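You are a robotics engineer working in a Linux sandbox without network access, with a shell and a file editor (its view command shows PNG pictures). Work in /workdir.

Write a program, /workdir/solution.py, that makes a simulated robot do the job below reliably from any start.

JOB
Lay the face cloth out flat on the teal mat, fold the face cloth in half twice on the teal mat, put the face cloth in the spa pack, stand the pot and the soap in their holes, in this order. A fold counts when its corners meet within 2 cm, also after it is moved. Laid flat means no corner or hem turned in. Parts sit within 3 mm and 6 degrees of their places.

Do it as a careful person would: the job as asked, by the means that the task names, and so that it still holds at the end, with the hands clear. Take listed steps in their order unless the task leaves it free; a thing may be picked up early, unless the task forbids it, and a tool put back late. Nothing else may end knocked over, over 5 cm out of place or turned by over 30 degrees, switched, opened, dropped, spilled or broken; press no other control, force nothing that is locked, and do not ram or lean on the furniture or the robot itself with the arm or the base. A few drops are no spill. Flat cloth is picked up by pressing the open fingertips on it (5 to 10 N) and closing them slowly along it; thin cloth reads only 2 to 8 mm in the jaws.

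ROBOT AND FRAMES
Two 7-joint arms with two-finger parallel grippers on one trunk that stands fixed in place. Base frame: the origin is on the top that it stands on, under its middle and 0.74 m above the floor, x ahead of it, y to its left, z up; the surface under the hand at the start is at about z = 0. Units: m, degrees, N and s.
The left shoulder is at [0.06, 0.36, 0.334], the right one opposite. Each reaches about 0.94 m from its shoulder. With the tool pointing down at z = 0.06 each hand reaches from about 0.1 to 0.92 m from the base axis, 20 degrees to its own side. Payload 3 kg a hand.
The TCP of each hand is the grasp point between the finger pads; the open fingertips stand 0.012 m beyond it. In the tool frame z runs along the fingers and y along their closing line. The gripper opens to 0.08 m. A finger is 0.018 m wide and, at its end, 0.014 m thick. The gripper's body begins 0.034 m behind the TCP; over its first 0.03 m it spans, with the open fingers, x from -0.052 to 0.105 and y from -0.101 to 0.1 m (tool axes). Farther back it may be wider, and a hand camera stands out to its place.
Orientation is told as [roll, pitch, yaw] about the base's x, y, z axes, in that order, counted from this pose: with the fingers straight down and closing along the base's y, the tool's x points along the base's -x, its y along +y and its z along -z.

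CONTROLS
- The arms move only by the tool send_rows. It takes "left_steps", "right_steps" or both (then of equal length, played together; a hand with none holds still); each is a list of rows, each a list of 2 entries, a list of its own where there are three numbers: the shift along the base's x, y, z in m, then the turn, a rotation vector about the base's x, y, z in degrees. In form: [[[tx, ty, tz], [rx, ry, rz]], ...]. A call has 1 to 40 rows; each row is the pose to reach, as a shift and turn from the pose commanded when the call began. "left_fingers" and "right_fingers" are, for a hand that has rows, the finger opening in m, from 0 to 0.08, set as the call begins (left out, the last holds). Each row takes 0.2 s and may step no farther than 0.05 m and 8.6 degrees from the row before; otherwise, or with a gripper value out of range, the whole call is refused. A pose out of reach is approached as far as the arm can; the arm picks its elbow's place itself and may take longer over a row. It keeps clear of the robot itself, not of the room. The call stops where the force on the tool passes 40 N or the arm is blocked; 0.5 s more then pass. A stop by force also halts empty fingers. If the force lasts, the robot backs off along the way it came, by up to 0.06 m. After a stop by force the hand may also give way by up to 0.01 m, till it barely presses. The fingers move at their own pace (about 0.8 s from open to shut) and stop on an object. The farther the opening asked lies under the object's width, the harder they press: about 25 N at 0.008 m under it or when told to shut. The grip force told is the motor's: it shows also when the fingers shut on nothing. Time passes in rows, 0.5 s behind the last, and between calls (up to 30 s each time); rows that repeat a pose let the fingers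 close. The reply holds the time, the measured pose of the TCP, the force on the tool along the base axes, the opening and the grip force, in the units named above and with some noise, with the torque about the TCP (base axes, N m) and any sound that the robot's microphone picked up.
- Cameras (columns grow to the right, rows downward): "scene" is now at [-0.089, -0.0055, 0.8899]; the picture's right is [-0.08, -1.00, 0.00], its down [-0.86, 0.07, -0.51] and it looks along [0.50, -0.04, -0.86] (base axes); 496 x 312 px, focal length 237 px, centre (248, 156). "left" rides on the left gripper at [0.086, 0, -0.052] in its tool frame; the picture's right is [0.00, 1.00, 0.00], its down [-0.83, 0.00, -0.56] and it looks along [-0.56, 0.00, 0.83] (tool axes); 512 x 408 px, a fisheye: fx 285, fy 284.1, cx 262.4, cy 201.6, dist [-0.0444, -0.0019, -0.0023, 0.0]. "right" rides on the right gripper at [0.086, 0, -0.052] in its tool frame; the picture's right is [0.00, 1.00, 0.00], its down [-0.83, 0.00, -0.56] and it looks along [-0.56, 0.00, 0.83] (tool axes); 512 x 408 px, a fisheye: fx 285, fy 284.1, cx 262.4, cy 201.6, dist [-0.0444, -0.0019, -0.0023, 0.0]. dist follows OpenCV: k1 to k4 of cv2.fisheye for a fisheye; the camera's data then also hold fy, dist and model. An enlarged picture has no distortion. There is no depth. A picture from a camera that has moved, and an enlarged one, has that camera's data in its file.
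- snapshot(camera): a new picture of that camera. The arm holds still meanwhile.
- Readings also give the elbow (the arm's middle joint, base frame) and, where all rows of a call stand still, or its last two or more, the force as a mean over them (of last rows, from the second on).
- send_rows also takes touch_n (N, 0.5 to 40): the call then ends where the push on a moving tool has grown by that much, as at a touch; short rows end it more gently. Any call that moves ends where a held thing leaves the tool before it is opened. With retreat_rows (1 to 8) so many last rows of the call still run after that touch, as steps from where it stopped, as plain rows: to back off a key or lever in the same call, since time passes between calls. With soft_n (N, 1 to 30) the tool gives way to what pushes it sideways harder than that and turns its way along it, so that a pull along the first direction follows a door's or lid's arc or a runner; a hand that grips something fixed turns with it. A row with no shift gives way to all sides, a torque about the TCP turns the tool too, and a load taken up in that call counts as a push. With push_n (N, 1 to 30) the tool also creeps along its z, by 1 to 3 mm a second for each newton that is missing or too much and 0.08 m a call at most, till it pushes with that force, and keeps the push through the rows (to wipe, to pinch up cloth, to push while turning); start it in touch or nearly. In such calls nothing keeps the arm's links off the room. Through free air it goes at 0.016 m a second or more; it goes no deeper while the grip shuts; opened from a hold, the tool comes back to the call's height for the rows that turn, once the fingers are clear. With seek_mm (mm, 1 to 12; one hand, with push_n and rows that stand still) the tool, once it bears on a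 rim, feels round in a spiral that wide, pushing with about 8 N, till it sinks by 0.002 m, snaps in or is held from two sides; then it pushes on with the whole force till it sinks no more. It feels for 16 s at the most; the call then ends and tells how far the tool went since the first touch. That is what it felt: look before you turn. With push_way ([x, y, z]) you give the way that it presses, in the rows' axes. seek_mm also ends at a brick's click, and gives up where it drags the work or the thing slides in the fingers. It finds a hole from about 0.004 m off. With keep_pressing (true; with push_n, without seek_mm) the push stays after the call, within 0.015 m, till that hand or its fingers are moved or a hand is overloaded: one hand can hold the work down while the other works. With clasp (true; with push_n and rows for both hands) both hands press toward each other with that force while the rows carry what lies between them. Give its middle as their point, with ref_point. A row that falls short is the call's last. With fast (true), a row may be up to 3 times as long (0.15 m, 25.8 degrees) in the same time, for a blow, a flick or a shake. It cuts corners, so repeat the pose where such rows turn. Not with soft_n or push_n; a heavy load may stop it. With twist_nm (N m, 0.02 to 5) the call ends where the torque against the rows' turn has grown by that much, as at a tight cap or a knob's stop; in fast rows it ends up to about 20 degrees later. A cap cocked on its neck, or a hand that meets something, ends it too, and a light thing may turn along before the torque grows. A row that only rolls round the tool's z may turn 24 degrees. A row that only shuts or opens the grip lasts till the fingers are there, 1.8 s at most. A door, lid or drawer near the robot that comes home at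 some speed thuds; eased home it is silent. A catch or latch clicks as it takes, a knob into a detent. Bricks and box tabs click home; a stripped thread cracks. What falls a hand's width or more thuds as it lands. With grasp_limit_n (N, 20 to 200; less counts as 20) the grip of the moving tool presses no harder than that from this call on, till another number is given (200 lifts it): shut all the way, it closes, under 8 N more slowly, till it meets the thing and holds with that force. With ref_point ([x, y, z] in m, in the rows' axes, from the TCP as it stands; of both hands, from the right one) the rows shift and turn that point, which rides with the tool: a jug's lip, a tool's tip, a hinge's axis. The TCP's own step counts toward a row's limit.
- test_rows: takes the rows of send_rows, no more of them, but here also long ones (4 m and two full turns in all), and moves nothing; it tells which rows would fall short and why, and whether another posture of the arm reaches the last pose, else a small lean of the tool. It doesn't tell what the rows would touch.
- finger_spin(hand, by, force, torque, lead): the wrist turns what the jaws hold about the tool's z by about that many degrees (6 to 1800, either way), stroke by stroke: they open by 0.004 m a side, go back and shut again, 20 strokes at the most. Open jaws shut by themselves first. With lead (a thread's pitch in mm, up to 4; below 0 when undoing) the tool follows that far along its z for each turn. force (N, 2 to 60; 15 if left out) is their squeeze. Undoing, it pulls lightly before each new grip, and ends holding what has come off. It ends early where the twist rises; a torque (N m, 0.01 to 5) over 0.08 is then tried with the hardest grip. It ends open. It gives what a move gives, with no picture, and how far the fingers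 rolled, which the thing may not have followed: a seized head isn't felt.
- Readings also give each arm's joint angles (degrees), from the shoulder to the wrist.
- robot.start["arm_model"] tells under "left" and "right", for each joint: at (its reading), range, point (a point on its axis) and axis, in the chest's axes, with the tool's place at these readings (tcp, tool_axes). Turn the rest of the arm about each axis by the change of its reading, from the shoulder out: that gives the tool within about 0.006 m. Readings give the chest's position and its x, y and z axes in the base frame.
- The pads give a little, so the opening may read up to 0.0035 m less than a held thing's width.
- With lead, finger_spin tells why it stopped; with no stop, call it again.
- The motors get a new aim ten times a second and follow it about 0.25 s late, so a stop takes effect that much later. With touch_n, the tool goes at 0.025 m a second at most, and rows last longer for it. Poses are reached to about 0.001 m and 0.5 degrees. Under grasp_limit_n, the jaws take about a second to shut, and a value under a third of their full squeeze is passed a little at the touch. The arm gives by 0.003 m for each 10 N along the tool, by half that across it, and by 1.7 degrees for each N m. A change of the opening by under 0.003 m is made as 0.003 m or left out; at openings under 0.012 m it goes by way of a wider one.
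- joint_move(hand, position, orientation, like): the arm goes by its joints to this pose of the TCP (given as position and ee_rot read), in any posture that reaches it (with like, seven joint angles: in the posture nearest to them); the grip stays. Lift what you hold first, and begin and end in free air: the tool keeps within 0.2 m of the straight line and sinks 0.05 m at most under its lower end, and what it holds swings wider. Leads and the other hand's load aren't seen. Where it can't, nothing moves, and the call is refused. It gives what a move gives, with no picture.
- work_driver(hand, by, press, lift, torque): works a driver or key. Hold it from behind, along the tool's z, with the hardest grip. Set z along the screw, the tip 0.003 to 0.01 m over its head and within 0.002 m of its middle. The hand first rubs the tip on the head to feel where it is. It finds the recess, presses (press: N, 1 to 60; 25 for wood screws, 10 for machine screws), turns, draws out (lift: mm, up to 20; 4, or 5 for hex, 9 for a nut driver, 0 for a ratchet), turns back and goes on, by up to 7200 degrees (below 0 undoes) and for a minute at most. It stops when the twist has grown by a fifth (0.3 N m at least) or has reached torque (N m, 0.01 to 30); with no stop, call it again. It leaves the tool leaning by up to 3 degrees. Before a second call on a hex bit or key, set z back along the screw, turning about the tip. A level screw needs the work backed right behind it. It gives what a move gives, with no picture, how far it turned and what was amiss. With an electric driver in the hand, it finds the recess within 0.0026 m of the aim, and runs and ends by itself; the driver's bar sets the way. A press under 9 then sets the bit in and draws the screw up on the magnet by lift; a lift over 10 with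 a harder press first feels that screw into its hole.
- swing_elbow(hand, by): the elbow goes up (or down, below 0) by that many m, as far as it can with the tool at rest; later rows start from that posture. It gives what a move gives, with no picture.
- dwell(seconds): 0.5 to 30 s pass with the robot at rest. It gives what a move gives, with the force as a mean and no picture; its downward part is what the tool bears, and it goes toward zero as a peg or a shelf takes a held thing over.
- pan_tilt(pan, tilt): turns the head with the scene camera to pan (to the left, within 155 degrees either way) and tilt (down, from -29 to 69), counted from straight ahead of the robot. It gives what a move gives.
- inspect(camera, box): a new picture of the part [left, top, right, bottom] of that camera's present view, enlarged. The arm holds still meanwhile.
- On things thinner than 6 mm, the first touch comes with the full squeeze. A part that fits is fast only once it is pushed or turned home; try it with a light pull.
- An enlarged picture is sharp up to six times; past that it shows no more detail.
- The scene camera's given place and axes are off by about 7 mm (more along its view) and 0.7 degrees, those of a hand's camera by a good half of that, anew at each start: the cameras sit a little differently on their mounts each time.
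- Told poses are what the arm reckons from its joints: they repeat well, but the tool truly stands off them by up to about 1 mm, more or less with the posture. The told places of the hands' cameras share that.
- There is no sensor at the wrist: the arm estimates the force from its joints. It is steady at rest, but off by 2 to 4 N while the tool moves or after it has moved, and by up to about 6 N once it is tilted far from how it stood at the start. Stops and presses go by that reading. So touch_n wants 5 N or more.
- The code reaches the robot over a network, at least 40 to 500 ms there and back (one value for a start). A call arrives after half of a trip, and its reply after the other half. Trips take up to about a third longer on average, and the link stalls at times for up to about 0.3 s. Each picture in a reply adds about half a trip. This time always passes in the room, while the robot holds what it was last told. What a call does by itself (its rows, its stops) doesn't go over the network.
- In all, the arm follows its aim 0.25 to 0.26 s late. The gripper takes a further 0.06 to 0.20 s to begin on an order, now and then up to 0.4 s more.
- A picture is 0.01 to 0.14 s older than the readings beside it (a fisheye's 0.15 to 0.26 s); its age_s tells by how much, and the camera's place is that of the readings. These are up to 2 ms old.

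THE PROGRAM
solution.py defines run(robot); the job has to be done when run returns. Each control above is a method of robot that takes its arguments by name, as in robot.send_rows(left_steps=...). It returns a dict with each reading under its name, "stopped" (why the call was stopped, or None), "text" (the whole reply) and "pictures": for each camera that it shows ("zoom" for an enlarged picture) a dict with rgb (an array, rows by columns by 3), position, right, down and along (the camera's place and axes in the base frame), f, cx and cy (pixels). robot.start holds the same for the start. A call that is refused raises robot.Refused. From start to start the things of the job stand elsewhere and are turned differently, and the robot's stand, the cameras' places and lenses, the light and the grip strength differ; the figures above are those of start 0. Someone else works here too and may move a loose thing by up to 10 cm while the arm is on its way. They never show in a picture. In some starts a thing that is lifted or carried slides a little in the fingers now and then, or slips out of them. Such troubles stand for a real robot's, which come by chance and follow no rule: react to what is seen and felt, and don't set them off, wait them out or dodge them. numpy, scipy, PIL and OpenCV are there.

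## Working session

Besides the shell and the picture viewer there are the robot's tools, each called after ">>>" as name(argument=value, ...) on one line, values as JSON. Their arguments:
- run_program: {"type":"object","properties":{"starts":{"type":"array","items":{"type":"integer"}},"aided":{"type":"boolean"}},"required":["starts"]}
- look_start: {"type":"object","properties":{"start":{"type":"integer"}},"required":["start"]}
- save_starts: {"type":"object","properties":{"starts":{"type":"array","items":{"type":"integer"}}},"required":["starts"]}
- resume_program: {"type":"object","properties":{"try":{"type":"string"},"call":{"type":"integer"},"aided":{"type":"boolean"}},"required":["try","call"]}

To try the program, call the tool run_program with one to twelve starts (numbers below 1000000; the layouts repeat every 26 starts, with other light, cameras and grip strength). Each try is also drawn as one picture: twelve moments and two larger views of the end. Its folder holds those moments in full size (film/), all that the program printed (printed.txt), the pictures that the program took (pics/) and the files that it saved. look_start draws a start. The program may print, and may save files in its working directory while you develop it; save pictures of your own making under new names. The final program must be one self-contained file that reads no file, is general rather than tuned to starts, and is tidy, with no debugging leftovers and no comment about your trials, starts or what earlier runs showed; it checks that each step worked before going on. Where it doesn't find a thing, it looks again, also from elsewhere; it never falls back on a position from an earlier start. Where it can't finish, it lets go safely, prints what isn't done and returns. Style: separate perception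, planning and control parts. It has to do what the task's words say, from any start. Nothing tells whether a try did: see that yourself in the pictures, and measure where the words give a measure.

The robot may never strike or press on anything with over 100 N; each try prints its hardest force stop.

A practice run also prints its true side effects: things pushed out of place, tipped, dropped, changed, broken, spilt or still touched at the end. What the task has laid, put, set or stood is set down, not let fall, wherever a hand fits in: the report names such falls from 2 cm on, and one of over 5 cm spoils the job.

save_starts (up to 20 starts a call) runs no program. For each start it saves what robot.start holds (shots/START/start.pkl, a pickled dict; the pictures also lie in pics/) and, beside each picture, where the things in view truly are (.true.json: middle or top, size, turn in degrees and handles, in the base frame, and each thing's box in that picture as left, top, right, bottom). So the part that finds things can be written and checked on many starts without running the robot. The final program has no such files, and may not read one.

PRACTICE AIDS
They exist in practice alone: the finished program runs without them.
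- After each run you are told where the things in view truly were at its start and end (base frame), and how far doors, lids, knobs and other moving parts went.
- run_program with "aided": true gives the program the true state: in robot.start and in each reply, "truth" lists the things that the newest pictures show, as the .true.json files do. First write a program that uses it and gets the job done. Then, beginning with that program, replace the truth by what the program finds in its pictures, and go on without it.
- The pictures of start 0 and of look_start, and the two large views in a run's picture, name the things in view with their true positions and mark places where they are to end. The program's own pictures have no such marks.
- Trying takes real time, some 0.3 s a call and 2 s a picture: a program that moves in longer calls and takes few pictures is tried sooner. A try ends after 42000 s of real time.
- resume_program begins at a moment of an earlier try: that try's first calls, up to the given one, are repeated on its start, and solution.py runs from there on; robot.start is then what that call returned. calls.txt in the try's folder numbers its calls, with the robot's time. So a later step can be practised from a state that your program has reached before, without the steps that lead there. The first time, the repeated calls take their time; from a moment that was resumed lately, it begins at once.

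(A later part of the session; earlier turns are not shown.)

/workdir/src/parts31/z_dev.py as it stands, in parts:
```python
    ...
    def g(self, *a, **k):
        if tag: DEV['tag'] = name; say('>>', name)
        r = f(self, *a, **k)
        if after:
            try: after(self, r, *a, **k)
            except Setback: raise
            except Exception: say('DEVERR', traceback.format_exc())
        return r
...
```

```bash
cd /workdir; for s in 110 111 112 113 114 116; do echo == $s; grep -E "VAR|STR|LAY|SETB|ERR" runs/032_start$s/log.txt | grep -v pressed | cut -c12-150; done
```

```text
== 110
 VAR fold1 3012 skew seen 3 true 1
 STR hang    3012 top 17 side 1 bottom [64, 1] moving [-8, 4] still [-11, 6]
 VAR strip-x z 24 ahead 30 by 15
 STR stroked 3012 top 17 side 1 bottom [64, 1] moving [-8, 4] still [-11, 6]
 VAR strip-x z 20 ahead 50 by 15
 STR stroked 3012 top 16 side 1 bottom [51, 1] moving [-7, 4] still [-11, 6]
 VAR strip-y z 22 by 11
 STR stroked 3012 top 17 side 1 bottom [53, -10] moving [-7, 4] still [-11, 6]
 STR final   3012 top 17 side 1 bottom [65, -1] moving [-7, 4] still [-11, 6]
 LAY turned  top 57 at [64, 78] x [-11, 0, 14, 2] u [-5, 0, -61, -79] z [3, 4, 36, 29] S 79
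 VAR uncurl z 35
 LAY stroked top 33 at [64, 79] x [-12, 0, 2, 3] u [-4, 0, 10, -7] z [3, 4, 19, 21] S 20
 VAR back z 30 inset 60
 LAY stroked top 33 at [67, 62] x [-12, 0, 3, 3] u [-4, 0, 9, -8] z [3, 4, 19, 20] S 20
 VAR back z 40 inset 95
 LAY stroked top 33 at [67, 62] x [-12, 0, 3, 3] u [-4, 0, 10, -9] z [3, 4, 19, 20] S 21
 LAY ready   top 33 at [73, 71] x [-12, 0, 3, 3] u [-5, 0, 10, -9] z [3, 4, 19, 20] S 21
 LAY stowed  top 50 at [76, 64] x [-9, 0, -4, -2] u [-6, 0, 15, -6] z [7, 10, 24, 25] S 21
== 111
 SETBACK the fingers lost their hold
 SETBACK a pose is out of reach
 SETBACK a pose is out of reach
== 112
 SETBACK the fingers lost their hold
 VAR fold1 0321 skew seen -8 true -8
 STR hang    0321 top 17 side -1 bottom [60, 5] moving [-6, 7] still [-11, 8]
 VAR strip-x z 19 ahead 30 by 13
 STR stroked 0321 top 17 side -1 bottom [47, 6] moving [-5, 8] still [-11, 8]
 VAR strip-x z 22 ahead 50 by 13
 STR stroked 0321 top 17 side -1 bottom [37, 6] moving [-6, 8] still [-12, 7]
 VAR strip-y z 22 by 8
 STR stroked 0321 top 17 side -1 bottom [37, 6] moving [-6, 8] still [-12, 7]
 STR final   0321 top 17 side -1 bottom [60, 7] moving [-6, 8] still [-12, 7]
 LAY turned  top 35 at [69, 74] x [-12, 0, -1, -5] u [-7, 0, 0, -26] z [3, 8, 14, 30] S 26
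 VAR fwd z 37 inset [25, 60] open 0 vec [0, 12]
 LAY stroked top 35 at [69, 74] x [-12, 0, -1, -5] u [-7, 0, 0, -26] z [3, 8, 15, 30] S 26
 VAR fwd z 34 inset [25, 20] open 0 vec [0, 12]
 LAY stroked top 35 at [69, 74] x [-12, 0, -1, -4] u [-7, 0, 0, -22] z [3, 8, 14, 26] S 22
 VAR fwd z 31 inset [50, 25] open 50 vec [8, 12]
 LAY stroked top 34 at [76, 86] x [-11, 0, 0, -3] u [-7, 0, 1, -22] z [3, 8, 14, 26] S 23
 VAR fwd z 27 inset [25, 60] open 0 vec [8, 12]
 LAY stroked top 34 at [80, 98] x [-11, 0, 0, -1] u [-8, 0, 0, -23] z [3, 8, 14, 25] S 23
 VAR fwd z 37 inset [25, 20] open 0 vec [0, 12]
 LAY stroked top 34 at [80, 98] x [-11, 0, 0, -1] u [-8, 0, 0, -23] z [3, 8, 14, 25] S 23
 VAR fwd z 34 inset [50, 25] open 50 vec [0, 12]
 LAY stroked top 34 at [80, 98] x [-11, 0, 0, -1] u [-7, 0, 0, -22] z [3, 8, 14, 26] S 22
 VAR fwd z 31 inset [25, 60] open 0 vec [8, 12]
 LAY stroked top 34 at [82, 110] x [-11, 0, -1, 1] u [-8, 0, 0, -22] z [3, 8, 14, 26] S 22
 VAR fwd z 27 inset [25, 20] open 0 vec [8, 12]
 LAY stroked top 33 at [90, 121] x [-11, 0, -1, 1] u [-8, 0, 0, -22] z [3, 8, 14, 26] S 22
 LAY ready   top 33 at [66, 80] x [-11, 0, -1, 0] u [-7, 0, 0, -22] z [3, 8, 14, 26] S 22
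 LAY stowed  top 50 at [71, 75] x [-15, 0, -3, 2] u [-4, 0, 2, -27] z [7, 8, 18, 29] S 29
== 113
 VAR fold1 3012 skew seen 8 true 8
 STR hang    3012 top 16 side 1 bottom [65, 3] moving [-9, 6] still [-11, 7]
 VAR strip-x z 24 ahead 50 by 15
 STR stroked 3012 top 17 side 1 bottom [61, 6] moving [-8, 7] still [-12, 7]
 VAR strip-x z 20 ahead 30 by 15
 STR stroked 3012 top 17 side 1 bottom [47, 4] moving [-8, 6] still [-11, 8]
 VAR strip-y z 21 by 9
 STR stroked 3012 top 17 side 1 bottom [50, -5] moving [-8, 6] still [-11, 8]
 STR final   3012 top 17 side 1 bottom [67, 2] moving [-8, 6] still [-11, 8]
 LAY turned  top 58 at [74, 79] x [-12, 0, 3, -2] u [-7, 0, -1, -76] z [3, 5, 14, 37] S 76
 VAR uncurl z 38
 LAY stroked top 37 at [74, 79] x [-12, 0, 3, 2] u [-7, 0, -1, -14] z [3, 5, 14, 19] S 16
 VAR fwd z 31 inset [25, 20] open 0 vec [8, 12]
 LAY stroked top 36 at [82, 90] x [-12, 0, 3, 2] u [-7, 0, -1, -14] z [3, 5, 13, 19] S 16
 VAR fwd z 27 inset [50, 25] open 50 vec [0, 12]
 LAY stroked top 35 at [81, 103] x [-12, 0, 3, 3] u [-7, 0, -1, -14] z [3, 5, 13, 19] S 16
 LAY ready   top 35 at [72, 79] x [-12, 0, 3, 2] u [-7, 0, -1, -14] z [3, 5, 13, 19] S 16
 SETBACK a pose is out of reach
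 LAY stowed  top 40 at [81, 69] x [-18, 0, -4, -7] u [4, 0, 1, -13] z [8, 7, 18, 24] S 20
== 114
 VAR fold1 3012 skew seen 2 true 6
 STR hang    3012 top 16 side 1 bottom [63, 3] moving [-10, 6] still [-10, 8]
 VAR strip-x z 22 ahead 50 by 15
 STR stroked 3012 top 16 side 1 bottom [49, 3] moving [-10, 6] still [-11, 8]
 VAR strip-x z 17 ahead 30 by 16
 STR stroked 3012 top 16 side 1 bottom [34, 2] moving [-9, 5] still [-10, 9]
 VAR strip-y z 22 by 9
 STR stroked 3012 top 16 side 1 bottom [35, 2] moving [-9, 6] still [-10, 9]
 STR final   3012 top 16 side 1 bottom [63, 4] moving [-9, 6] still [-10, 9]
 LAY turned  top 59 at [73, 74] x [-12, 0, 0, -8] u [-7, 0, 1, -79] z [3, 4, 16, 37] S 80
 VAR uncurl z 35
 LAY stroked top 37 at [73, 76] x [-12, 0, -1, -5] u [-8, 0, 1, -11] z [3, 5, 13, 21] S 14
 VAR fwd z 27 inset [25, 20] open 0 vec [0, 12]
 LAY stroked top 36 at [73, 88] x [-12, 0, -2, -5] u [-8, 0, 1, -12] z [3, 5, 12, 21] S 14
 VAR fwd z 37 inset [50, 25] open 50 vec [8, 12]
 LAY stroked top 36 at [73, 88] x [-12, 0, -2, -5] u [-8, 0, 1, -12] z [3, 5, 12, 21] S 14
 VAR fwd z 34 inset [25, 60] open 0 vec [8, 12]
 LAY stroked top 36 at [73, 88] x [-12, 0, -2, -4] u [-8, 0, 1, -11] z [3, 5, 12, 21] S 14
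 VAR fwd z 31 inset [25, 20] open 0 vec [0, 12]
 LAY stroked top 36 at [72, 99] x [-12, 0, -2, -4] u [-8, 0, 2, -11] z [3, 5, 12, 21] S 14
 VAR fwd z 27 inset [50, 25] open 50 vec [0, 12]
 LAY stroked top 36 at [71, 111] x [-11, 0, -1, -3] u [-8, 0, 2, -11] z [3, 5, 12, 20] S 14
 VAR fwd z 37 inset [25, 60] open 0 vec [8, 12]
 LAY stroked top 36 at [71, 111] x [-11, 0, -1, -3] u [-8, 0, 2, -11] z [3, 5, 12, 20] S 14
 VAR fwd z 34 inset [25, 20] open 0 vec [8, 12]
 LAY stroked top 35 at [72, 111] x [-11, 0, -2, -3] u [-8, 0, 2, -11] z [3, 5, 12, 20] S 14
 LAY ready   top 35 at [73, 75] x [-12, 0, -2, -4] u [-7, 0, 2, -11] z [3, 5, 12, 20] S 14
 LAY stowed  top 40 at [80, 75] x [-16, 0, -7, -12] u [3, 0, 1, -14] z [7, 7, 19, 26] S 18
== 116
 VAR fold1 3012 skew seen 9 true 10
 STR final   3012 top 17 side 1 bottom [64, 2] moving [-8, 6] still [-12, 7]
 LAY turned  top 36 at [74, 80] x [-12, 0, 2, 0] u [-6, 0, -4, -19] z [3, 3, 20, 23] S 19
 VAR fwd z 27 inset [25, 60] open 0 vec [8, 12]
 LAY stroked top 34 at [78, 93] x [-12, 0, 2, 1] u [-6, 0, -4, -19] z [3, 3, 20, 22] S 19
 VAR fwd z 37 inset [25, 20] open 0 vec [8, 12]
 LAY stroked top 34 at [78, 93] x [-12, 0, 2, 1] u [-6, 0, -4, -19] z [3, 3, 20, 22] S 19
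 VAR fwd z 34 inset [50, 25] open 50 vec [0, 12]
 LAY stroked top 35 at [75, 102] x [-13, 0, 2, 2] u [-7, 0, -4, -20] z [3, 3, 19, 22] S 20
 VAR fwd z 31 inset [25, 60] open 0 vec [0, 12]
 LAY stroked top 34 at [70, 112] x [-13, 0, 1, 3] u [-8, 0, -3, -19] z [3, 3, 19, 22] S 19
 VAR fwd z 27 inset [25, 20] open 0 vec [8, 12]
 LAY stroked top 34 at [79, 125] x [-13, 0, 1, 3] u [-8, 0, -4, -20] z [3, 3, 19, 22] S 20
 VAR fwd z 37 inset [50, 25] open 50 vec [8, 12]
 LAY stroked top 34 at [79, 125] x [-13, 0, 1, 3] u [-8, 0, -4, -20] z [3, 3, 19, 22] S 20
 VAR fwd z 34 inset [25, 60] open 0 vec [0, 12]
 LAY stroked top 34 at [78, 125] x [-12, 0, 2, 4] u [-8, 0, -4, -20] z [3, 3, 19, 21] S 20
 VAR fwd z 31 inset [25, 20] open 0 vec [0, 12]
 LAY stroked top 35 at [77, 137] x [-12, 0, 2, 4] u [-9, 0, -4, -19] z [3, 3, 18, 21] S 19
 LAY ready   top 35 at [75, 82] x [-13, 0, 1, 0] u [-7, 0, -4, -19] z [3, 3, 18, 21] S 19
 SETBACK a pose is out of reach
 SETBACK a pose is out of reach
```

```bash
cd /workdir; ls -la --time-style=full-iso src/*.py | awk '{print $5,$6,$7,$9}'; grep -n "def " src/p7.py src/p8.py src/p9.py src/p10.py src/p11.py | cut -c1-140 | head -80; ls runs/015_start2 runs/012_start2 runs/018_start2; python3 - <<'E'
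import re,glob,numpy as np
rows=[]
for f in sorted(glob.glob('/workdir/runs/027_*/log.txt')):
    v=None
    for l in open(f):
        if 'VAR fold1' in l: v=l
        if ' STR ' in l and v:
            m=re.search(r'fold1 (\d+) skew seen (-?\d+) true (-?\d+) bias moving/still \[(.*?)\] sweep (\d+)',v); g=re.search(r'side (-?1) moving \[(-?\d+), (-?\d+)\] still \[(-?\d+), (-?\d+)\]',l)
            print(m.groups(),g.groups())
E
```

```text
3840 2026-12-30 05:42:11.210837187 src/common.py
4917 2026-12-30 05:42:11.210066078 src/first.py
3095 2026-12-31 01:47:42.649773397 src/lab.py
1052 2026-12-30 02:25:47.096196876 src/p1.py
4313 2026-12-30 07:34:04.792758584 src/p10.py
3374 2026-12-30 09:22:58.564465159 src/p11.py
1851 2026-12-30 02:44:49.276432707 src/p2.py
1022 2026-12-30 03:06:22.357479930 src/p3.py
1540 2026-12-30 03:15:18.897455834 src/p4.py
5448 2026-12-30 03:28:04.133421468 src/p5.py
3814 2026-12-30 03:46:50.597370880 src/p6.py
3263 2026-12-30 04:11:01.597305717 src/p7.py
3516 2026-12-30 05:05:40.448107926 src/p8.py
3861 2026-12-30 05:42:11.213060083 src/p9.py
4633 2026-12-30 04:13:15.157167145 src/probe_base.py
638 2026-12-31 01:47:42.658907541 src/t.py
59 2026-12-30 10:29:38.076285546 src/x21.py
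2579 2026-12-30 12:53:13.555898634 src/x22.py
12509 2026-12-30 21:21:53.706848602 src/x26.py
2733 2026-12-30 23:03:25.563683030 src/x27.py
3114 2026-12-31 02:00:33.412730211 src/x31.py
5993 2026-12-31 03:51:22.885440162 src/x32.py
1295 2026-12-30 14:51:39.444405453 src/xr.py
src/p7.py:2:def run(robot):
src/p8.py:5:def run(robot):
src/p9.py:5:def run(robot):
src/p9.py:30:    def above(tag,cen):
src/p10.py:5:def pinchp(r,hands,push):
src/p10.py:9:def fold1b(robot,r,yc,c,L,xe=0.45,w=0.04):
src/p10.py:13:    def P(dx,z,l):
src/p10.py:20:def run(robot):
src/p10.py:41:    def above(tag,cen):
src/p11.py:1:def run(robot):
src/p11.py:9:    def both(): robot.snapshot(camera='left'); robot.snapshot(camera='right')
src/p11.py:20:    def over(p,z,yaw,pitch=25):
runs/012_start2:
calls.txt
film
film.png
log.txt
pics
printed.txt
solution.py

runs/015_start2:
calls.txt
film
film.png
log.txt
pics
printed.txt
solution.py

runs/018_start2:
calls.txt
film
film.png
log.txt
pics
printed.txt
solution.py
('2301', '-7', '-8', '-3.  3.', '28') ('-1', '-9', '9', '-6', '11')
('2103', '-6', '-4', '3.  4.5', '32') ('-1', '-7', '9', '-18', '28')
('1230', '3', '3', '0. 3.', '28') ('1', '-9', '5', '-15', '3')
('0321', '-15', '-13', '-3.  3.', '28') ('-1', '-13', '11', '-13', '8')
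('1230', '4', '5', '3. 3.', '0') ('1', '-8', '4', '-10', '2')
('1230', '2', '2', '-3.   4.5', '0') ('1', '-14', '6', '-12', '4')
('1230', '7', '10', '0.  4.5', '32') ('1', '-10', '10', '-14', '5')
('0123', '-15', '-12', '-3.   4.5', '32') ('-1', '-13', '12', '-9', '11')
('1230', '3', '4', '3.  4.5', '32') ('1', '-6', '13', '1', '12')
('1032', '2', '3', '0.  4.5', '28') ('1', '-9', '6', '-10', '8')
('3012', '13', '14', '-3.  3.', '28') ('1', '-12', '11', '-17', '12')
('2301', '-9', '-6', '3.  4.5', '32') ('-1', '-6', '12', '5', '15')
('2301', '-6', '-5', '0. 3.', '32') ('-1', '-10', '7', '-13', '11')
('3210', '9', '7', '-3.  3.', '28') ('1', '-10', '9', '-9', '8')
('2103', '-10', '-8', '3. 3.', '0') ('-1', '-6', '4', '-13', '7')
('0321', '-5', '-3', '0. 3.', '28') ('-1', '-9', '11', '1', '10')
('2103', '-14', '-12', '-3.  3.', '28') ('-1', '-9', '10', '-12', '11')
('1230', '0', '2', '-3.   4.5', '0') ('1', '-9', '10', '-9', '9')
('0321', '-11', '-10', '3. 3.', '0') ('-1', '-8', '8', '-13', '6')
('1230', '5', '9', '0.  4.5', '32') ('1', '-5', '16', '1', '12')
('1032', '13', '13', '-3.   4.5', '32') ('1', '-10', '11', '-11', '12')
('1230', '4', '2', '3.  4.5', '32') ('1', '-8', '9', '-6', '9')
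('1230', '5', '4', '0.  4.5', '32') ('1', '-9', '12', '-5', '10')
```

```bash
cd /workdir; cat src/x22.py | sed -n 1,20p | cut -c1-220; sed -n 38,60p src/x22.py | cut -c1-200; grep -h -E "VAR|RES fold1" runs/022_*/log.txt | grep -v -E "jog|stow" | cut -c12-200 | head -70; grep -n "bias" runs/021_start0/solution.py | head; grep -h -E "RES fold1" runs/021_*/log.txt | cut -c12-200 | head -30
```

```text
# ---- experiment 22 ----
ClothWork.LAYS, PartWork.TRIES = 7, 4
def tilted(way, angle):
    return {h: p + np.array([0, 0, 0, 0, 0, angle if h == 'left' else -angle]) for h, p in way.items()}
def x_fold_once(self, outline, corners, tilt):
    DEV['tag'] = 'fold_once'
    grip, lift, lay = first_fold(outline, corners, self.site)
    if tilt:
        gap, crease = length((grip['left'] - grip['right'])[:2]), self.site - X * 0.06
        lift[-1] = tilted(lift[-1], tilt)
        lay = [tilted(abreast(crease + X * a, gap, z), t) for a, z, t in ((0.16, 0.15, tilt), (0.11, 0.108, tilt), (0.03, 0.041, 8), (0, 0.026, 0))]
    self.arms.pinch(grip, 0.04)
    say('VAR tilt', tilt)
    self.arms.carry(lift, 0.03)
    self.arms.move(lay, 0.025)
    self.let_go(HANDS)
    return self.see_strip()
def x_jog(self, sq, kind, size=0.143):
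    return sq
def x_carry_out(self):
    s = DEV['start']
    for turn in range(3):
        if turn and self.arms.state['t'] > 480: break
        try:
            flat = self.flatten(self.lookout.cloth(self.site)[0] if turn else None)
            strip = x_fold_once(self, *flat, (0, 35, 55)[(s + turn) % 3])
            check_strip(strip)
            square = self.fold_twice(strip)
            check_square(square)
            for kind in ('y', 'xy', 'v', '')[(s // 3 + turn) % 4]:
                square = x_jog(self, square, kind)
            stowed = self.stow(square)
            check_square(stowed)
            check_in_bay(stowed, self.pack)
        except Setback as setback:
            self.set_down()
ClothWork.carry_out = x_carry_out
 VAR tilt 0
 RES fold1 size [308, 163] area 0.506 ledge x+ 0 y- 0 y+ 4 w [147, 153] TRUE open 0.54 top 18 c0-c3 [-11, 4, 2] c1-c2 [-12, 1, -4]
 VAR tilt 35
 RES fold1 size [312, 163] area 0.514 ledge x+ 0 y- 0 y+ 7 w [151, 151] TRUE open 0.54 top 19 c0-c3 [-12, 7, -3] c1-c2 [-13, 6, 0]
 VAR tilt 35
 RES fold1 size [308, 160] area 0.494 ledge x+ 0 y- 0 y+ 4 w [147, 150] TRUE open 0.53 top 17 c0-c3 [4, 3, -5] c1-c2 [-7, 2, -3]
 VAR tilt 55
 RES fold1 size [309, 154] area 0.478 ledge x+ 0 y- 5 y+ 0 w [146, 140] TRUE open 0.52 top 36 c0-c3 [1, 302, -4] c1-c2 [-3, 299, 1]
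 VAR tilt 0
 RES fold1 size [310, 155] area 0.489 ledge x+ 0 y- 7 y+ 0 w [150, 148] TRUE open 0.52 top 18 c0-c3 [15, 6, 3] c1-c2 [9, 6, 6]
 VAR tilt 0
 RES fold1 size [311, 163] area 0.509 ledge x+ 0 y- 0 y+ 6 w [148, 152] TRUE open 0.53 top 19 c0-c3 [-9, 6, -1] c1-c2 [-16, 4, 0]
 VAR tilt 35
 RES fold1 size [312, 151] area 0.483 ledge x+ 0 y- 0 y+ 6 w [140, 146] TRUE open 0.52 top 29 c0-c3 [0, -302, 5] c1-c2 [-2, -301, -1]
 VAR tilt 55
 VAR tilt 55
 RES fold1 size [310, 163] area 0.512 ledge x+ 0 y- 0 y+ 6 w [150, 151] TRUE open 0.54 top 17 c0-c3 [-10, 2, -3] c1-c2 [-10, 2, -3]
 VAR tilt 0
 RES fold1 size [311, 156] area 0.494 ledge x+ 6 y- 0 y+ 10 w [148, 149] TRUE open 0.53 top 17 c0-c3 [11, -9, 5] c1-c2 [10, -8, 1]
 VAR tilt 0
 RES fold1 size [307, 163] area 0.503 ledge x+ 0 y- 0 y+ 5 w [149, 150] TRUE open 0.53 top 18 c0-c3 [-11, 3, -2] c1-c2 [-14, 0, 0]
 VAR tilt 35
 RES fold1 size [315, 151] area 0.484 ledge x+ 0 y- 0 y+ 6 w [142, 147] TRUE open 0.52 top 30 c0-c3 [1, -303, -1] c1-c2 [-5, -302, 0]
 VAR tilt 35
 RES fold1 size [307, 165] area 0.510 ledge x+ 0 y- 0 y+ 7 w [149, 153] TRUE open 0.55 top 18 c0-c3 [-7, 4, -5] c1-c2 [-11, 3, -1]
 VAR tilt 55
 RES fold1 size [305, 158] area 0.486 ledge x+ 0 y- 0 y+ 7 w [145, 147] TRUE open 0.52 top 32 c0-c3 [4, -5, 4] c1-c2 [6, -3, 4]
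 VAR tilt 55
 RES fold1 size [304, 161] area 0.502 ledge x+ 0 y- 0 y+ 4 w [149, 145] TRUE open 0.54 top 29 c0-c3 [-8, 3, -4] c1-c2 [-10, 1, -1]
 VAR tilt 0
 RES fold1 size [307, 155] area 0.492 ledge x+ 0 y- 8 y+ 0 w [150, 150] TRUE open 0.52 top 19 c0-c3 [12, 6, 6] c1-c2 [10, 6, 4]
 VAR tilt 35
 RES fold1 size [310, 151] area 0.477 ledge x+ 5 y- 7 y+ 0 w [137, 141] TRUE open 0.51 top 32 c0-c3 [-1, 303, -11] c1-c2 [-4, 302, 0]
 VAR tilt 0
 RES fold1 size [308, 158] area 0.482 ledge x+ 0 y- 5 y+ 0 w [137, 145] TRUE open 0.51 top 35 c0-c3 [1, -302, 3] c1-c2 [1, -298, 7]
 VAR tilt 35
 RES fold1 size [307, 155] area 0.491 ledge x+ 0 y- 4 y+ 4 w [149, 148] TRUE open 0.52 top 20 c0-c3 [0, 303, -5] c1-c2 [-4, 300, -2]
 VAR tilt 55
 RES fold1 size [302, 159] area 0.493 ledge x+ 0 y- 0 y+ 4 w [148, 145] TRUE open 0.53 top 31 c0-c3 [-6, -1, -6] c1-c2 [-8, -2, -7]
 VAR tilt 55
 RES fold1 size [310, 161] area 0.501 ledge x+ 0 y- 0 y+ 6 w [145, 150] TRUE open 0.53 top 29 c0-c3 [-8, 3, -4] c1-c2 [-10, 0, -1]
 VAR tilt 0
 RES fold1 size [309, 161] area 0.497 ledge x+ 0 y- 4 y+ 8 w [146, 148] TRUE open 0.53 top 37 c0-c3 [3, 302, 0] c1-c2 [0, 300, -2]
 VAR tilt 35
 RES fold1 size [314, 159] area 0.489 ledge x+ 0 y- 10 y+ 0 w [147, 143] TRUE open 0.52 top 29 c0-c3 [0, -301, 0] c1-c2 [-2, -300, 2]
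 VAR tilt 0
 RES fold1 size [307, 153] area 0.488 ledge x+ 0 y- 0 y+ 6 w [148, 150] TRUE open 0.52 top 18 c0-c3 [16, -5, 0] c1-c2 [13, -3, 2]
 VAR tilt 35
 RES fold1 size [311, 151] area 0.474 ledge x+ 0 y- 0 y+ 8 w [140, 144] TRUE open 0.52 top 36 c0-c3 [1, -301, -1] c1-c2 [-2, -300, 0]
 RES fold1 size [312, 162] area 0.509 ledge x+ 0 y- 0 y+ 10 w [148, 151] TRUE open 0.54 top 17 c0-c3 [-10, 9, -4] c1-c2 [-9, 4, -4]
 RES fold1 size [311, 162] area 0.506 ledge x+ 0 y- 0 y+ 5 w [147, 152] TRUE open 0.53 top 18 c0-c3 [-1, 7, -9] c1-c2 [-10, 6, -2]
 RES fold1 size [314, 162] area 0.507 ledge x+ 0 y- 0 y+ 10 w [148, 150] TRUE open 0.54 top 18 c0-c3 [-9, 13, -1] c1-c2 [-3, 9, -4]
 RES fold1 size [316, 157] area 0.501 ledge x+ 0 y- 0 y+ 17 w [148, 146] TRUE open 0.53 top 18 c0-c3 [-10, 19, -2] c1-c2 [17, 15, -4]
 RES fold1 size [312, 157] area 0.492 ledge x+ 0 y- 0 y+ 12 w [147, 146] TRUE open 0.53 top 17 c0-c3 [-8, 13, -1] c1-c2 [11, 13, -3]
 RES fold1 size [319, 152] area 0.504 ledge x+ 0 y- 0 y+ 18 w [149, 148] TRUE open 0.53 top 33 c0-c3 [-5, 20, -1] c1-c2 [25, 17, 0]
 RES fold1 size [315, 163] area 0.501 ledge x+ 0 y- 0 y+ 14 w [147, 146] TRUE open 0.53 top 17 c0-c3 [-9, 15, 0] c1-c2 [6, 14, -2]
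 RES fold1 size [315, 160] area 0.503 ledge x+ 0 y- 0 y+ 16 w [147, 147] TRUE open 0.53 top 17 c0-c3 [-5, 15, -1] c1-c2 [9, 15, -1]
 RES fold1 size [312, 152] area 0.489 ledge x+ 0 y- 0 y+ 15 w [149, 144] TRUE open 0.51 top 33 c0-c3 [-4, 15, -1] c1-c2 [25, 12, -1]
```

```bash
cd /workdir; cat src/p9.py src/p10.py | cut -c1-240; sed -n 1,200p src/first.py | cut -c1-200 | head -80
```

```text
STARTS=[2,28,80,106,5,31,57,83,12,38,11,63]
#     w, over, lat, zrel
F2=[(0.055,0.003,0.075,0.045),(0.055,0.012,0.075,0.055),(0.065,0.003,0.075,0.055),(0.055,0.003,0.05,0.045),(0.055,0.012,0.05,0.055),(0.065,0.003,0.05,0.045),
    (0.05,0.003,0.035,0.045),(0.06,0.010,0.035,0.055),(0.05,-0.004,0.06,0.04),(0.06,-0.004,0.06,0.045),(0.07,0.012,0.06,0.055),(0.048,0.008,0.06,0.045)]
def run(robot):
    quiet()
    import time,os; T0=time.time(); st=int(os.getcwd().split('start')[-1]); k=STARTS.index(st)
    r=R(robot); Y=np.array([0,1.0]); X=np.array([1.0,0])
    yc,c,t=flat(robot,r,st,0.065)
    print('RES f1 variant',k%4)
    c,t=fold1(robot,r,yc,c,xe=0.45,**[{},dict(roll=40),dict(bias=0.009),{}][k%4])
    if k%4==3:
        a=c[3,:2]+[-0.035,-0.03]; b=c[2,:2]+[-0.035,0.03]; z=[0.021,0.019,0.017][k//4]; d=np.array([-0.012,-0.003])
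        via(r,{'left':[(*a,0.06,-90),(*a,0.03,-90),(*a,z,-90)],'right':[(*b,0.06,90),(*b,0.03,90),(*b,z,90)]},fingers={'left':0.02,'right':0.02}); r.show('touch')
        via(r,{'left':[(*(a+d),z,-90),(*(a+d),z,-90),(*(a+d),0.04,-90)],'right':[(*(b+d),z,90),(*(b+d),z,90),(*(b+d),0.04,90)]},step=0.004)
        c0=c; c,t=look(r,yc,'drag'); print('RES drag',z,np.round((c-c0)[:,:2]*1000).tolist(),np.round((c[0]-c[3])*1000),np.round((c[1]-c[2])*1000))
    w,over,lat,zr=F2[k]; inn=over+w/2
    K=(c[0,:2]+c[3,:2])/2; R_=(c[1,:2]+c[2,:2])/2; n=(K-R_)/np.linalg.norm(K-R_); q=np.array([n[1],-n[0]])
    p=K-n*inn-q*lat; yaw=ang(n)-90
    via(r,{'right':[(0.5,-0.45,0.29,20)]})
    down(r,{'left':(*p,yaw)},z=0.016,fingers={'left':w}); pinch(r,['left']); robot.snapshot(camera='left')
    x=0.58-lat; yp=yc+0.01; H=0.30-inn
    via(r,{'left':[(*p,0.06,yaw),(*(p-n*0.12),0.22,yaw),(x,yp+0.13,H+0.03,0)]},step=0.035); t=zoom(r,'hang'); c=np.array(t['own_corners']); print('RES hang',F2[k],np.round((c-r.pos('left'))*1000).astype(int).tolist())
    via(r,{'left':[(x,yp+0.10,H-0.01,0),(x,yp-0.07,H-0.135,0),(x,yp-0.085,H-0.155,0)]},step=0.025); t=zoom(r,'half'); c=np.array(t['own_corners']); F=(c[1,:2]+c[2,:2])/2
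    print('RES half',np.round((c[1]-c[2])*1000),'F',np.round((F-[0.58,yp+0.075])*1000))
    e=F-Y*(inn+0.008)-X*lat; s=r.cmd['left'][0]
    E=(*e,zr,0)
    via(r,{'left':[(*(s[:2]+(e-s[:2])*0.5),s[2]-0.015,0),(*(s[:2]+(e-s[:2])*0.85),zr+0.018,0),E]},step=0.02); t=zoom(r,'over'); robot.snapshot(camera='left')
    via(r,{'left':[E]},fingers={'left':w})
    def above(tag,cen):
        via(r,{'left':[here(r,'left',0.06),(cen[0]+0.075,cen[1],0.25,0,25)]})
        o=robot.snapshot(camera='left'); t=thing(o,'face cloth'); c=np.array(t['own_corners'])
        print('RES',tag,t['lies_open'],t['top_z'],rel(c,Y)); return c,t,o
    c,t,o=above('fold2',(0.5,yp)); print('RES land',np.round(((c[0,:2]+c[3,:2])/2-e-Y*inn-X*lat)*1000),'bottom moved',np.round(((c[1,:2]+c[2,:2])/2-F)*1000))
    w,over,zr=[(0.07,0.015,0.05),(0.08,0.012,0.055),(0.07,0.008,0.06)][k%3]; inn=over+w/2
    cen=np.array(t['centre'][:2]); P=cloth_points(o['pictures']['left'],cen,0.015); tip=P[np.abs(P[:,0]-cen[0])<0.02][:,1].max()
    p=np.array([cen[0]+[0.0,0.02][k//3%2],tip-inn])
    down(r,{'left':(*p,0)},z=0.014,zs=0.06,fingers={'left':w}); pinch(r,['left']); robot.snapshot(camera='left')
    via(r,{'left':[(*p,0.06,0),(*(p-[0,0.06]),0.14,0),(*(p-[0,0.07]),0.22,0)]},step=0.03); zoom(r,'hang')
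    B=thing(robot.start,'spa pack','top'); b=np.array(B['top'][:2]); yaw=B['yaw']%180-90; n=unit(yaw+90)
    b2=b+(p[0]-cen[0])*unit(yaw); e=b2+n*(0.08-inn-0.008)
    via(r,{'left':[(*(b2-n*0.08),0.22,yaw),(*(b2-n*0.08),0.145,yaw)]})
    E=(*e,zr,yaw)
    via(r,{'left':[(*(b2-n*0.06),0.12,yaw),(*(e-n*0.015),zr+0.01,yaw),E]},step=0.025); robot.snapshot(camera='left')
    via(r,{'left':[E]},fingers={'left':w})
    c,t,o=above('pack %s'%((w,over,zr),),b); print('RES off',np.round((t['centre'][:2]-b)*1000))
    print('real',time.time()-T0)
STARTS=[2,28,80,106,5,31,57,83,12,38,11,63]
#     w, over, lat, push
F2=[(0.042,0.003,0.025,8),(0.05,0.003,0.025,12),(0.042,-0.002,0.025,12),(0.042,0.003,0.045,12),(0.05,0.003,0.045,8),(0.045,-0.002,0.045,8),
    (0.042,0.003,0.07,8),(0.05,-0.002,0.07,12),(0.045,0.010,0.03,8),(0.036,0.003,0.03,12),(0.045,0.010,0.055,12),(0.055,-0.002,0.035,8)]
def pinchp(r,hands,push):
    still={h:(None,None) for h in hands}
    r.move(still,hold=2,push_n=push); r.show('press')
    r.move(still,push_n=push,fingers={h:0 for h in hands}); r.show('shut')
def fold1b(robot,r,yc,c,L,xe=0.45,w=0.04):
    a=(c[0,:2]+c[3,:2])/2; b=(c[1,:2]+c[2,:2])/2; e=(a-b)/np.linalg.norm(a-b); th=ang(e)
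    pl=a-e*0.018; pr=b+e*0.018; sep=np.linalg.norm(pl-pr); m=(pl+pr)/2
    down(r,{'left':(*pl,th-180),'right':(*pr,th)},z=0.016,fingers={'left':w,'right':w}); pinch(r,['left','right'])
    def P(dx,z,l):
        p=pair((xe+dx,yc),sep,90,z); return ((*p[0],0,l),(*p[1],0,-l))
    go(r,[pair(m,sep,th,0.10),pair(m,sep,th,0.17),P(0.17,0.18,L)],step=0.03); rep(r,'hang')
    go(r,[P(0.15,0.14,L),P(0.11,0.11,min(L,50)),P(0.03,0.05,min(L,20)),P(0,0.028,0)],step=0.025)
    go(r,[P(0,0.028,0)],fingers={'left':0.05,'right':0.05})
    c,t=look(r,yc,'fold1'); print('RES fold1',L,t['lies_open'],t['top_z'],np.round((c[0]-c[3])*1000),np.round((c[1]-c[2])*1000))
    return c,t
def run(robot):
    quiet()
    import time,os; T0=time.time(); st=int(os.getcwd().split('start')[-1]); k=STARTS.index(st)
    r=R(robot); Y=np.array([0,1.0]); X=np.array([1.0,0])
    yc,c,t=flat(robot,r,st,0.065)
    c,t=fold1b(robot,r,yc,c,[45,65,85][k%3])
    w,over,lat,push=F2[k]; inn=over+w/2
    K=(c[0,:2]+c[3,:2])/2; R_=(c[1,:2]+c[2,:2])/2; n=(K-R_)/np.linalg.norm(K-R_); q=np.array([n[1],-n[0]])
    K=K+n*((c[3,:2]-K)@n)
    p=K-n*inn-q*lat; yaw=ang(n)-90
    via(r,{'right':[(0.5,-0.48,0.29,20)]})
    for tr in range(2):
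        down(r,{'left':(*p,yaw)},z=0.016,fingers={'left':w}); pinchp(r,['left'],push)
        if r.last['left_width']>0.0062: break
        w+=0.012; inn=over+w/2; p=K-n*inn-q*lat
        via(r,{'left':[here(r,'left',0.0)]},fingers={'left':w}); via(r,{'left':[here(r,'left',0.05)]})
    robot.snapshot(camera='left')
    e=R_-q*lat+n*(inn+w/2+0.010)
    L=[(*(p+(e-p)*f),z,yaw) for f,z in[(0.03,0.04),(0.25,0.09),(0.5,0.11),(0.75,0.095),(0.95,0.06),(1,0.045)]]
    via(r,{'left':L},step=0.02); t=zoom(r,'held'); print('RES held',F2[k],rel(np.array(t['own_corners']),Y)); robot.snapshot(camera='left')
    via(r,{'left':[L[-1]]},fingers={'left':0.07})
    def above(tag,cen):
        via(r,{'left':[here(r,'left',0.06),(cen[0]+0.075,cen[1],0.25,0,25)]})
        o=robot.snapshot(camera='left'); t=thing(o,'face cloth'); c=np.array(t['own_corners'])
        print('RES',tag,t['lies_open'],t['top_z'],rel(c,Y),np.round(c[:,2]*1000).astype(int)); return c,t,o
    cen=R_+n*0.075-q*0.075
    c,t,o=above('fold2',cen)
    for l in (0.03,0.11):
        if t['top_z']<0.043 and max(c[0,2],c[3,2])<0.032: break
        s=R_-q*l
        via(r,{'left':[(*(s+n*0.11),0.08,yaw),(*(s+n*0.11),0.042,yaw),(*(s+n*0.085),0.038,yaw),(*(s+n*0.055),0.042,yaw),(*(s+n*0.02),0.056,yaw),(*(s+n*0.0),0.056,yaw)]},fingers={'left':0.0},step=0.015)
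        c,t,o=above('swept',cen)
    w,over,zr,push=[(0.07,0.012,0.05,12),(0.08,0.006,0.05,12),(0.075,0.015,0.05,16),(0.07,-0.004,0.05,12)][k%4]; inn=over+w/2
    cen=np.array(t['centre'][:2]); P=cloth_points(o['pictures']['left'],cen,0.015); tip=P[np.abs(P[:,0]-cen[0])<0.02][:,1].min()
    p=np.array([cen[0]+[0.0,0.025,0.045][k//4],tip+inn])
    down(r,{'left':(*p,0)},z=0.014,zs=0.06,fingers={'left':w}); pinchp(r,['left'],push); robot.snapshot(camera='left')
    via(r,{'left':[(*p,0.06,0),(*(p+[0,0.06]),0.14,0),(*(p+[0,0.07]),0.22,0)]},step=0.03); zoom(r,'hang')
    B=thing(robot.start,'spa pack','top'); b=np.array(B['top'][:2]); yaw=B['yaw']%180-90; n=-unit(yaw+90)
    b2=b+(p[0]-cen[0])*unit(yaw); e=b2+n*(0.07-inn-0.008)
    via(r,{'left':[(*(b2-n*0.08),0.22,yaw),(*(b2-n*0.08),0.145,yaw)]})
    E=(*e,zr,yaw)
    via(r,{'left':[(*(b2-n*0.06),0.12,yaw),(*(e-n*0.015),zr+0.01,yaw),E]},step=0.025); robot.snapshot(camera='left')
    via(r,{'left':[E]},fingers={'left':w})
    c,t,o=above('pack %s'%((w,over,push),),b); print('RES off',np.round((t['centre'][:2]-b)*1000))
    print('real',time.time()-T0)
SH={'left':np.array([0.06,0.36]),'right':np.array([0.06,-0.36])}
def truth(r):
    t=thing(r.last,'face cloth')
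    if t is None:
        t=thing(r.r.snapshot(camera='scene'),'face cloth')
    return np.array(t['own_corners']),t
def rep(r,tag):
    c,t=truth(r); print(tag,'t',r.last['t'],'cloth',t['own_corners'],t['lies_open'],t['top_z']); return c,t
def here(r,h,dz=0): return (*r.cmd[h][0][:2],r.cmd[h][0][2]+dz,yaw_of(r,h))
def look(r,yc,tag):
    via(r,{'left':[(*here(r,'left')[:2],0.1,yaw_of(r,'left')),(0.5,yc+0.14,0.29,-90)],'right':[(*here(r,'right')[:2],0.1,yaw_of(r,'right')),(0.5,yc-0.14,0.29,90)]})
    r.r.snapshot(camera='left'); r.last=dict(r.last,truth=r.r.snapshot(camera='right')['truth'])
    return rep(r,tag)
def pinch_edge(r,a,b,cen,w,side=0.016,over=0.012,z=0.017):
    a=a[:2];b=b[:2]
    if a[1]<b[1]-0.05 or (abs(a[1]-b[1])<=0.05 and a[0]>b[0]): a,b=b,a   # a: left hand
    e=(a-b)/np.linalg.norm(a-b); n=np.array([e[1],-e[0]])
    if n@(cen[:2]-a)<0: n=-n
    th=ang(e); th=th if th>-90 else th+360
    pl=a-e*side+n*(over+w/2); pr=b+e*side+n*(over+w/2)
    via(r,{'left':[(*pl,0.07,th-180),(*pl,0.035,th-180),(*pl,z,th-180)],'right':[(*pr,0.07,th),(*pr,0.035,th),(*pr,z,th)]},fingers={'left':w,'right':w}); r.show('down')
    pinch(r,['left','right'])
    return pl,pr,th,n
def pair(c,sep,th,z):
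    e=unit(th); return (*(np.array(c)+e*sep/2),z,th-180),(*(np.array(c)-e*sep/2),z,th)
def go(r,L,**kw): return via(r,{'left':[x[0] for x in L],'right':[x[1] for x in L]},**kw)
def lay(r,d,yc,sep,zrel,inn=0.03):
    xe=0.5+d*(0.15-inn-0.012-(zrel-0.05)*0.5)
    go(r,[pair((xe-d*0.31,yc),sep,90,0.33)])
    go(r,[pair((xe-d*0.30,yc),sep,90,0.29),pair((xe-d*0.05,yc),sep,90,zrel+0.013),pair((xe,yc),sep,90,zrel)],step=0.035); r.show('laid'); rep(r,'held')
    go(r,[pair((xe,yc),sep,90,zrel)],fingers={'left':0.05,'right':0.05})
def sides(c): return np.round([np.linalg.norm(c[i,:2]-c[(i+1)%4,:2]) for i in range(4)],3)
def down(r,W,z=0.014,zs=0.05,fingers=None):
    """W: {hand:(x,y,yaw[,pitch,roll])}"""
    via(r,{h:[(*w[:2],max(zs+0.03,0.08),*w[2:]),(*w[:2],zs,*w[2:])] for h,w in W.items()},fingers=fingers)
    via(r,{h:[(*w[:2],z,*w[2:])] for h,w in W.items()},touch_n=6,step=0.01); r.show('down')
def first(robot,r,st,zrel=0.075):
    tr=thing(robot.start,'face cloth tray') or {1:dict(centre=[0.292,-0.28],yaw=99),10:dict(centre=[0.337,-0.283],yaw=54)}[st%26]
    my=thing(robot.start,'teal mat','top')['top'][1]; yc=my+0.015
    ty=tr['yaw']; tc=np.array(tr['centre'][:2])
    v=unit(ty); u=unit(ty-90)
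    P=lambda a,b: tc+a*u+b*v
    top=max(P(a,b)[1] for a in(-.1,.1) for b in(-.09,.09))
    need=top-(yc-0.175)
    via(r,{'right':[(0.58,-0.48,0.28,20)],'left':[(0.45,0.1,0.25,-60)]})
    if need>0.005:
        yaw=ty-180; p=P(0,0.095+0.009+0.015); dv=np.array([0.3,-1.0]) if ty<90 else -v/v[1]
        q=p-0.015*v; g=q+dv*need
        via(r,{'left':[(*p,0.08,yaw),(*p,0.028,yaw)]},fingers={'left':0.08})
        via(r,{'left':[(*q,0.028,yaw),(*g,0.028,yaw),(*(g+0.015*v),0.028,yaw),(*(g+0.015*v),0.1,yaw)]},step=0.02); r.show('pushed')
        t2=thing(robot.snapshot(camera='left'),'face cloth tray'); print('tray',tr,'need',need,'->',t2)
        ty=t2['yaw']; tc=np.array(t2['centre'][:2]); v=unit(ty); u=unit(ty-90)
    p=P(-0.082,0.047); yaw=ty-90
    if yaw>30: yaw-=180
    yaw=ty-90
    via(r,{'left':[(*p,0.12,yaw),(*p,0.06,yaw),(*p,0.026,yaw)]},fingers={'left':0.036}); r.show()
    pinch(r,['left'])
    for w in (0.04,0.045):
        if r.last['left_width']>0.003: break
        p=P(-0.08,0.08-w/2-0.014); via(r,{'left':[here(r,'left',0.02),(*p,0.05,yaw)]},fingers={'left':w}); via(r,{'left':[(*p,0.02,yaw)]},touch_n=6,step=0.01); pinch(r,['left'])
    pc=P(0.082,0.04); d=(pc-SH['right']); d/=np.linalg.norm(d); nl=np.array([-d[1],d[0]])
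    pull=max(0.06,0.19-(p-SH['right'])@nl); q=p+nl*pull
    via(r,{'left':[(*p,0.07,yaw),(*q,0.10,yaw-20)]},step=0.03); r.show('pulled %.3f'%pull)
    c,t=rep(r,'pulled')
    C=c[2][:2]; cu,cv=(C-tc)@u,(C-tc)@v
    pc=P(min(cu-0.018,0.083),min(cv-0.022,0.045)); yr=ty+90
    via(r,{'right':[(*(pc+u*0.03),0.16,yr)]},fingers={'right':0.04}); robot.snapshot(camera='right')
    via(r,{'right':[(*pc,0.07,yr),(*pc,0.028,yr)]},step=0.03); r.show()
    pinch(r,['right'])
    via(r,{'right':[(*pc,0.10,yr)]},step=0.03); r.show(); rep(r,'two')
    if min(r.last['left_width'],r.last['right_width'])<0.001: raise RuntimeError('FAIL grasp')
    a,b=r.cmd['left'][0][:2],r.cmd['right'][0][:2]; sep=np.linalg.norm(a-b); th=ang(a-b)%360; m=(a+b)/2
    m2=m+np.array([0.03,0.04])
    go(r,[pair(m2,sep,th-15,0.22),pair(m2+[0.02,0.04],sep,max(90,th-35),0.34),pair((0.36,yc),sep,90,0.34)]); r.show('up')
    go(r,[pair((0.36,yc),0.29,90,0.34)],touch_n=6,step=0.005); r.show('stretch'); rep(r,'stretched')
    sep=np.linalg.norm(r.pos('left')-r.pos('right'))-0.004
    lay(r,1,yc,sep,zrel,0.04)
    c,t=look(r,yc,'lay1')
    return yc,c,t
```

```bash
cd /workdir; ls; ls src src/parts tools; wc -l src/parts/*; nproc; free -g
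```

```text
__pycache__
lab
pics
queue.txt
runs
shots
solution.py
src
start0
tools
view
src:
common.py
first.py
lab.py
p1.py
p10.py
p11.py
p2.py
p3.py
p4.py
p5.py
p6.py
p7.py
p8.py
p9.py
parts
parts21
parts26
parts27
parts31
probe_base.py
t.py
x21.py
x22.py
x26.py
x27.py
x31.py
x32.py
xr.py

src/parts:
a_head.py
b_see.py
c_cloth.py
d_plan.py
e_arms.py
f_job.py
z_dev.py

tools:
build.sh
dry.py
film.py
folds.py
geo.py
lab.sh
last.sh
lay.sh
looks.py
mont.py
off.py
oldset.py
plans.py
res.sh
stacks.py
strips.py
zooms.py
  145 src/parts/a_head.py
  316 src/parts/b_see.py
  150 src/parts/c_cloth.py
  283 src/parts/d_plan.py
  332 src/parts/e_arms.py
  417 src/parts/f_job.py
  100 src/parts/z_dev.py
 1743 total
2
               total        used        free      shared  buff/cache   available
Mem:               3           0           3           0           0           3
Swap:              0           0           0
```

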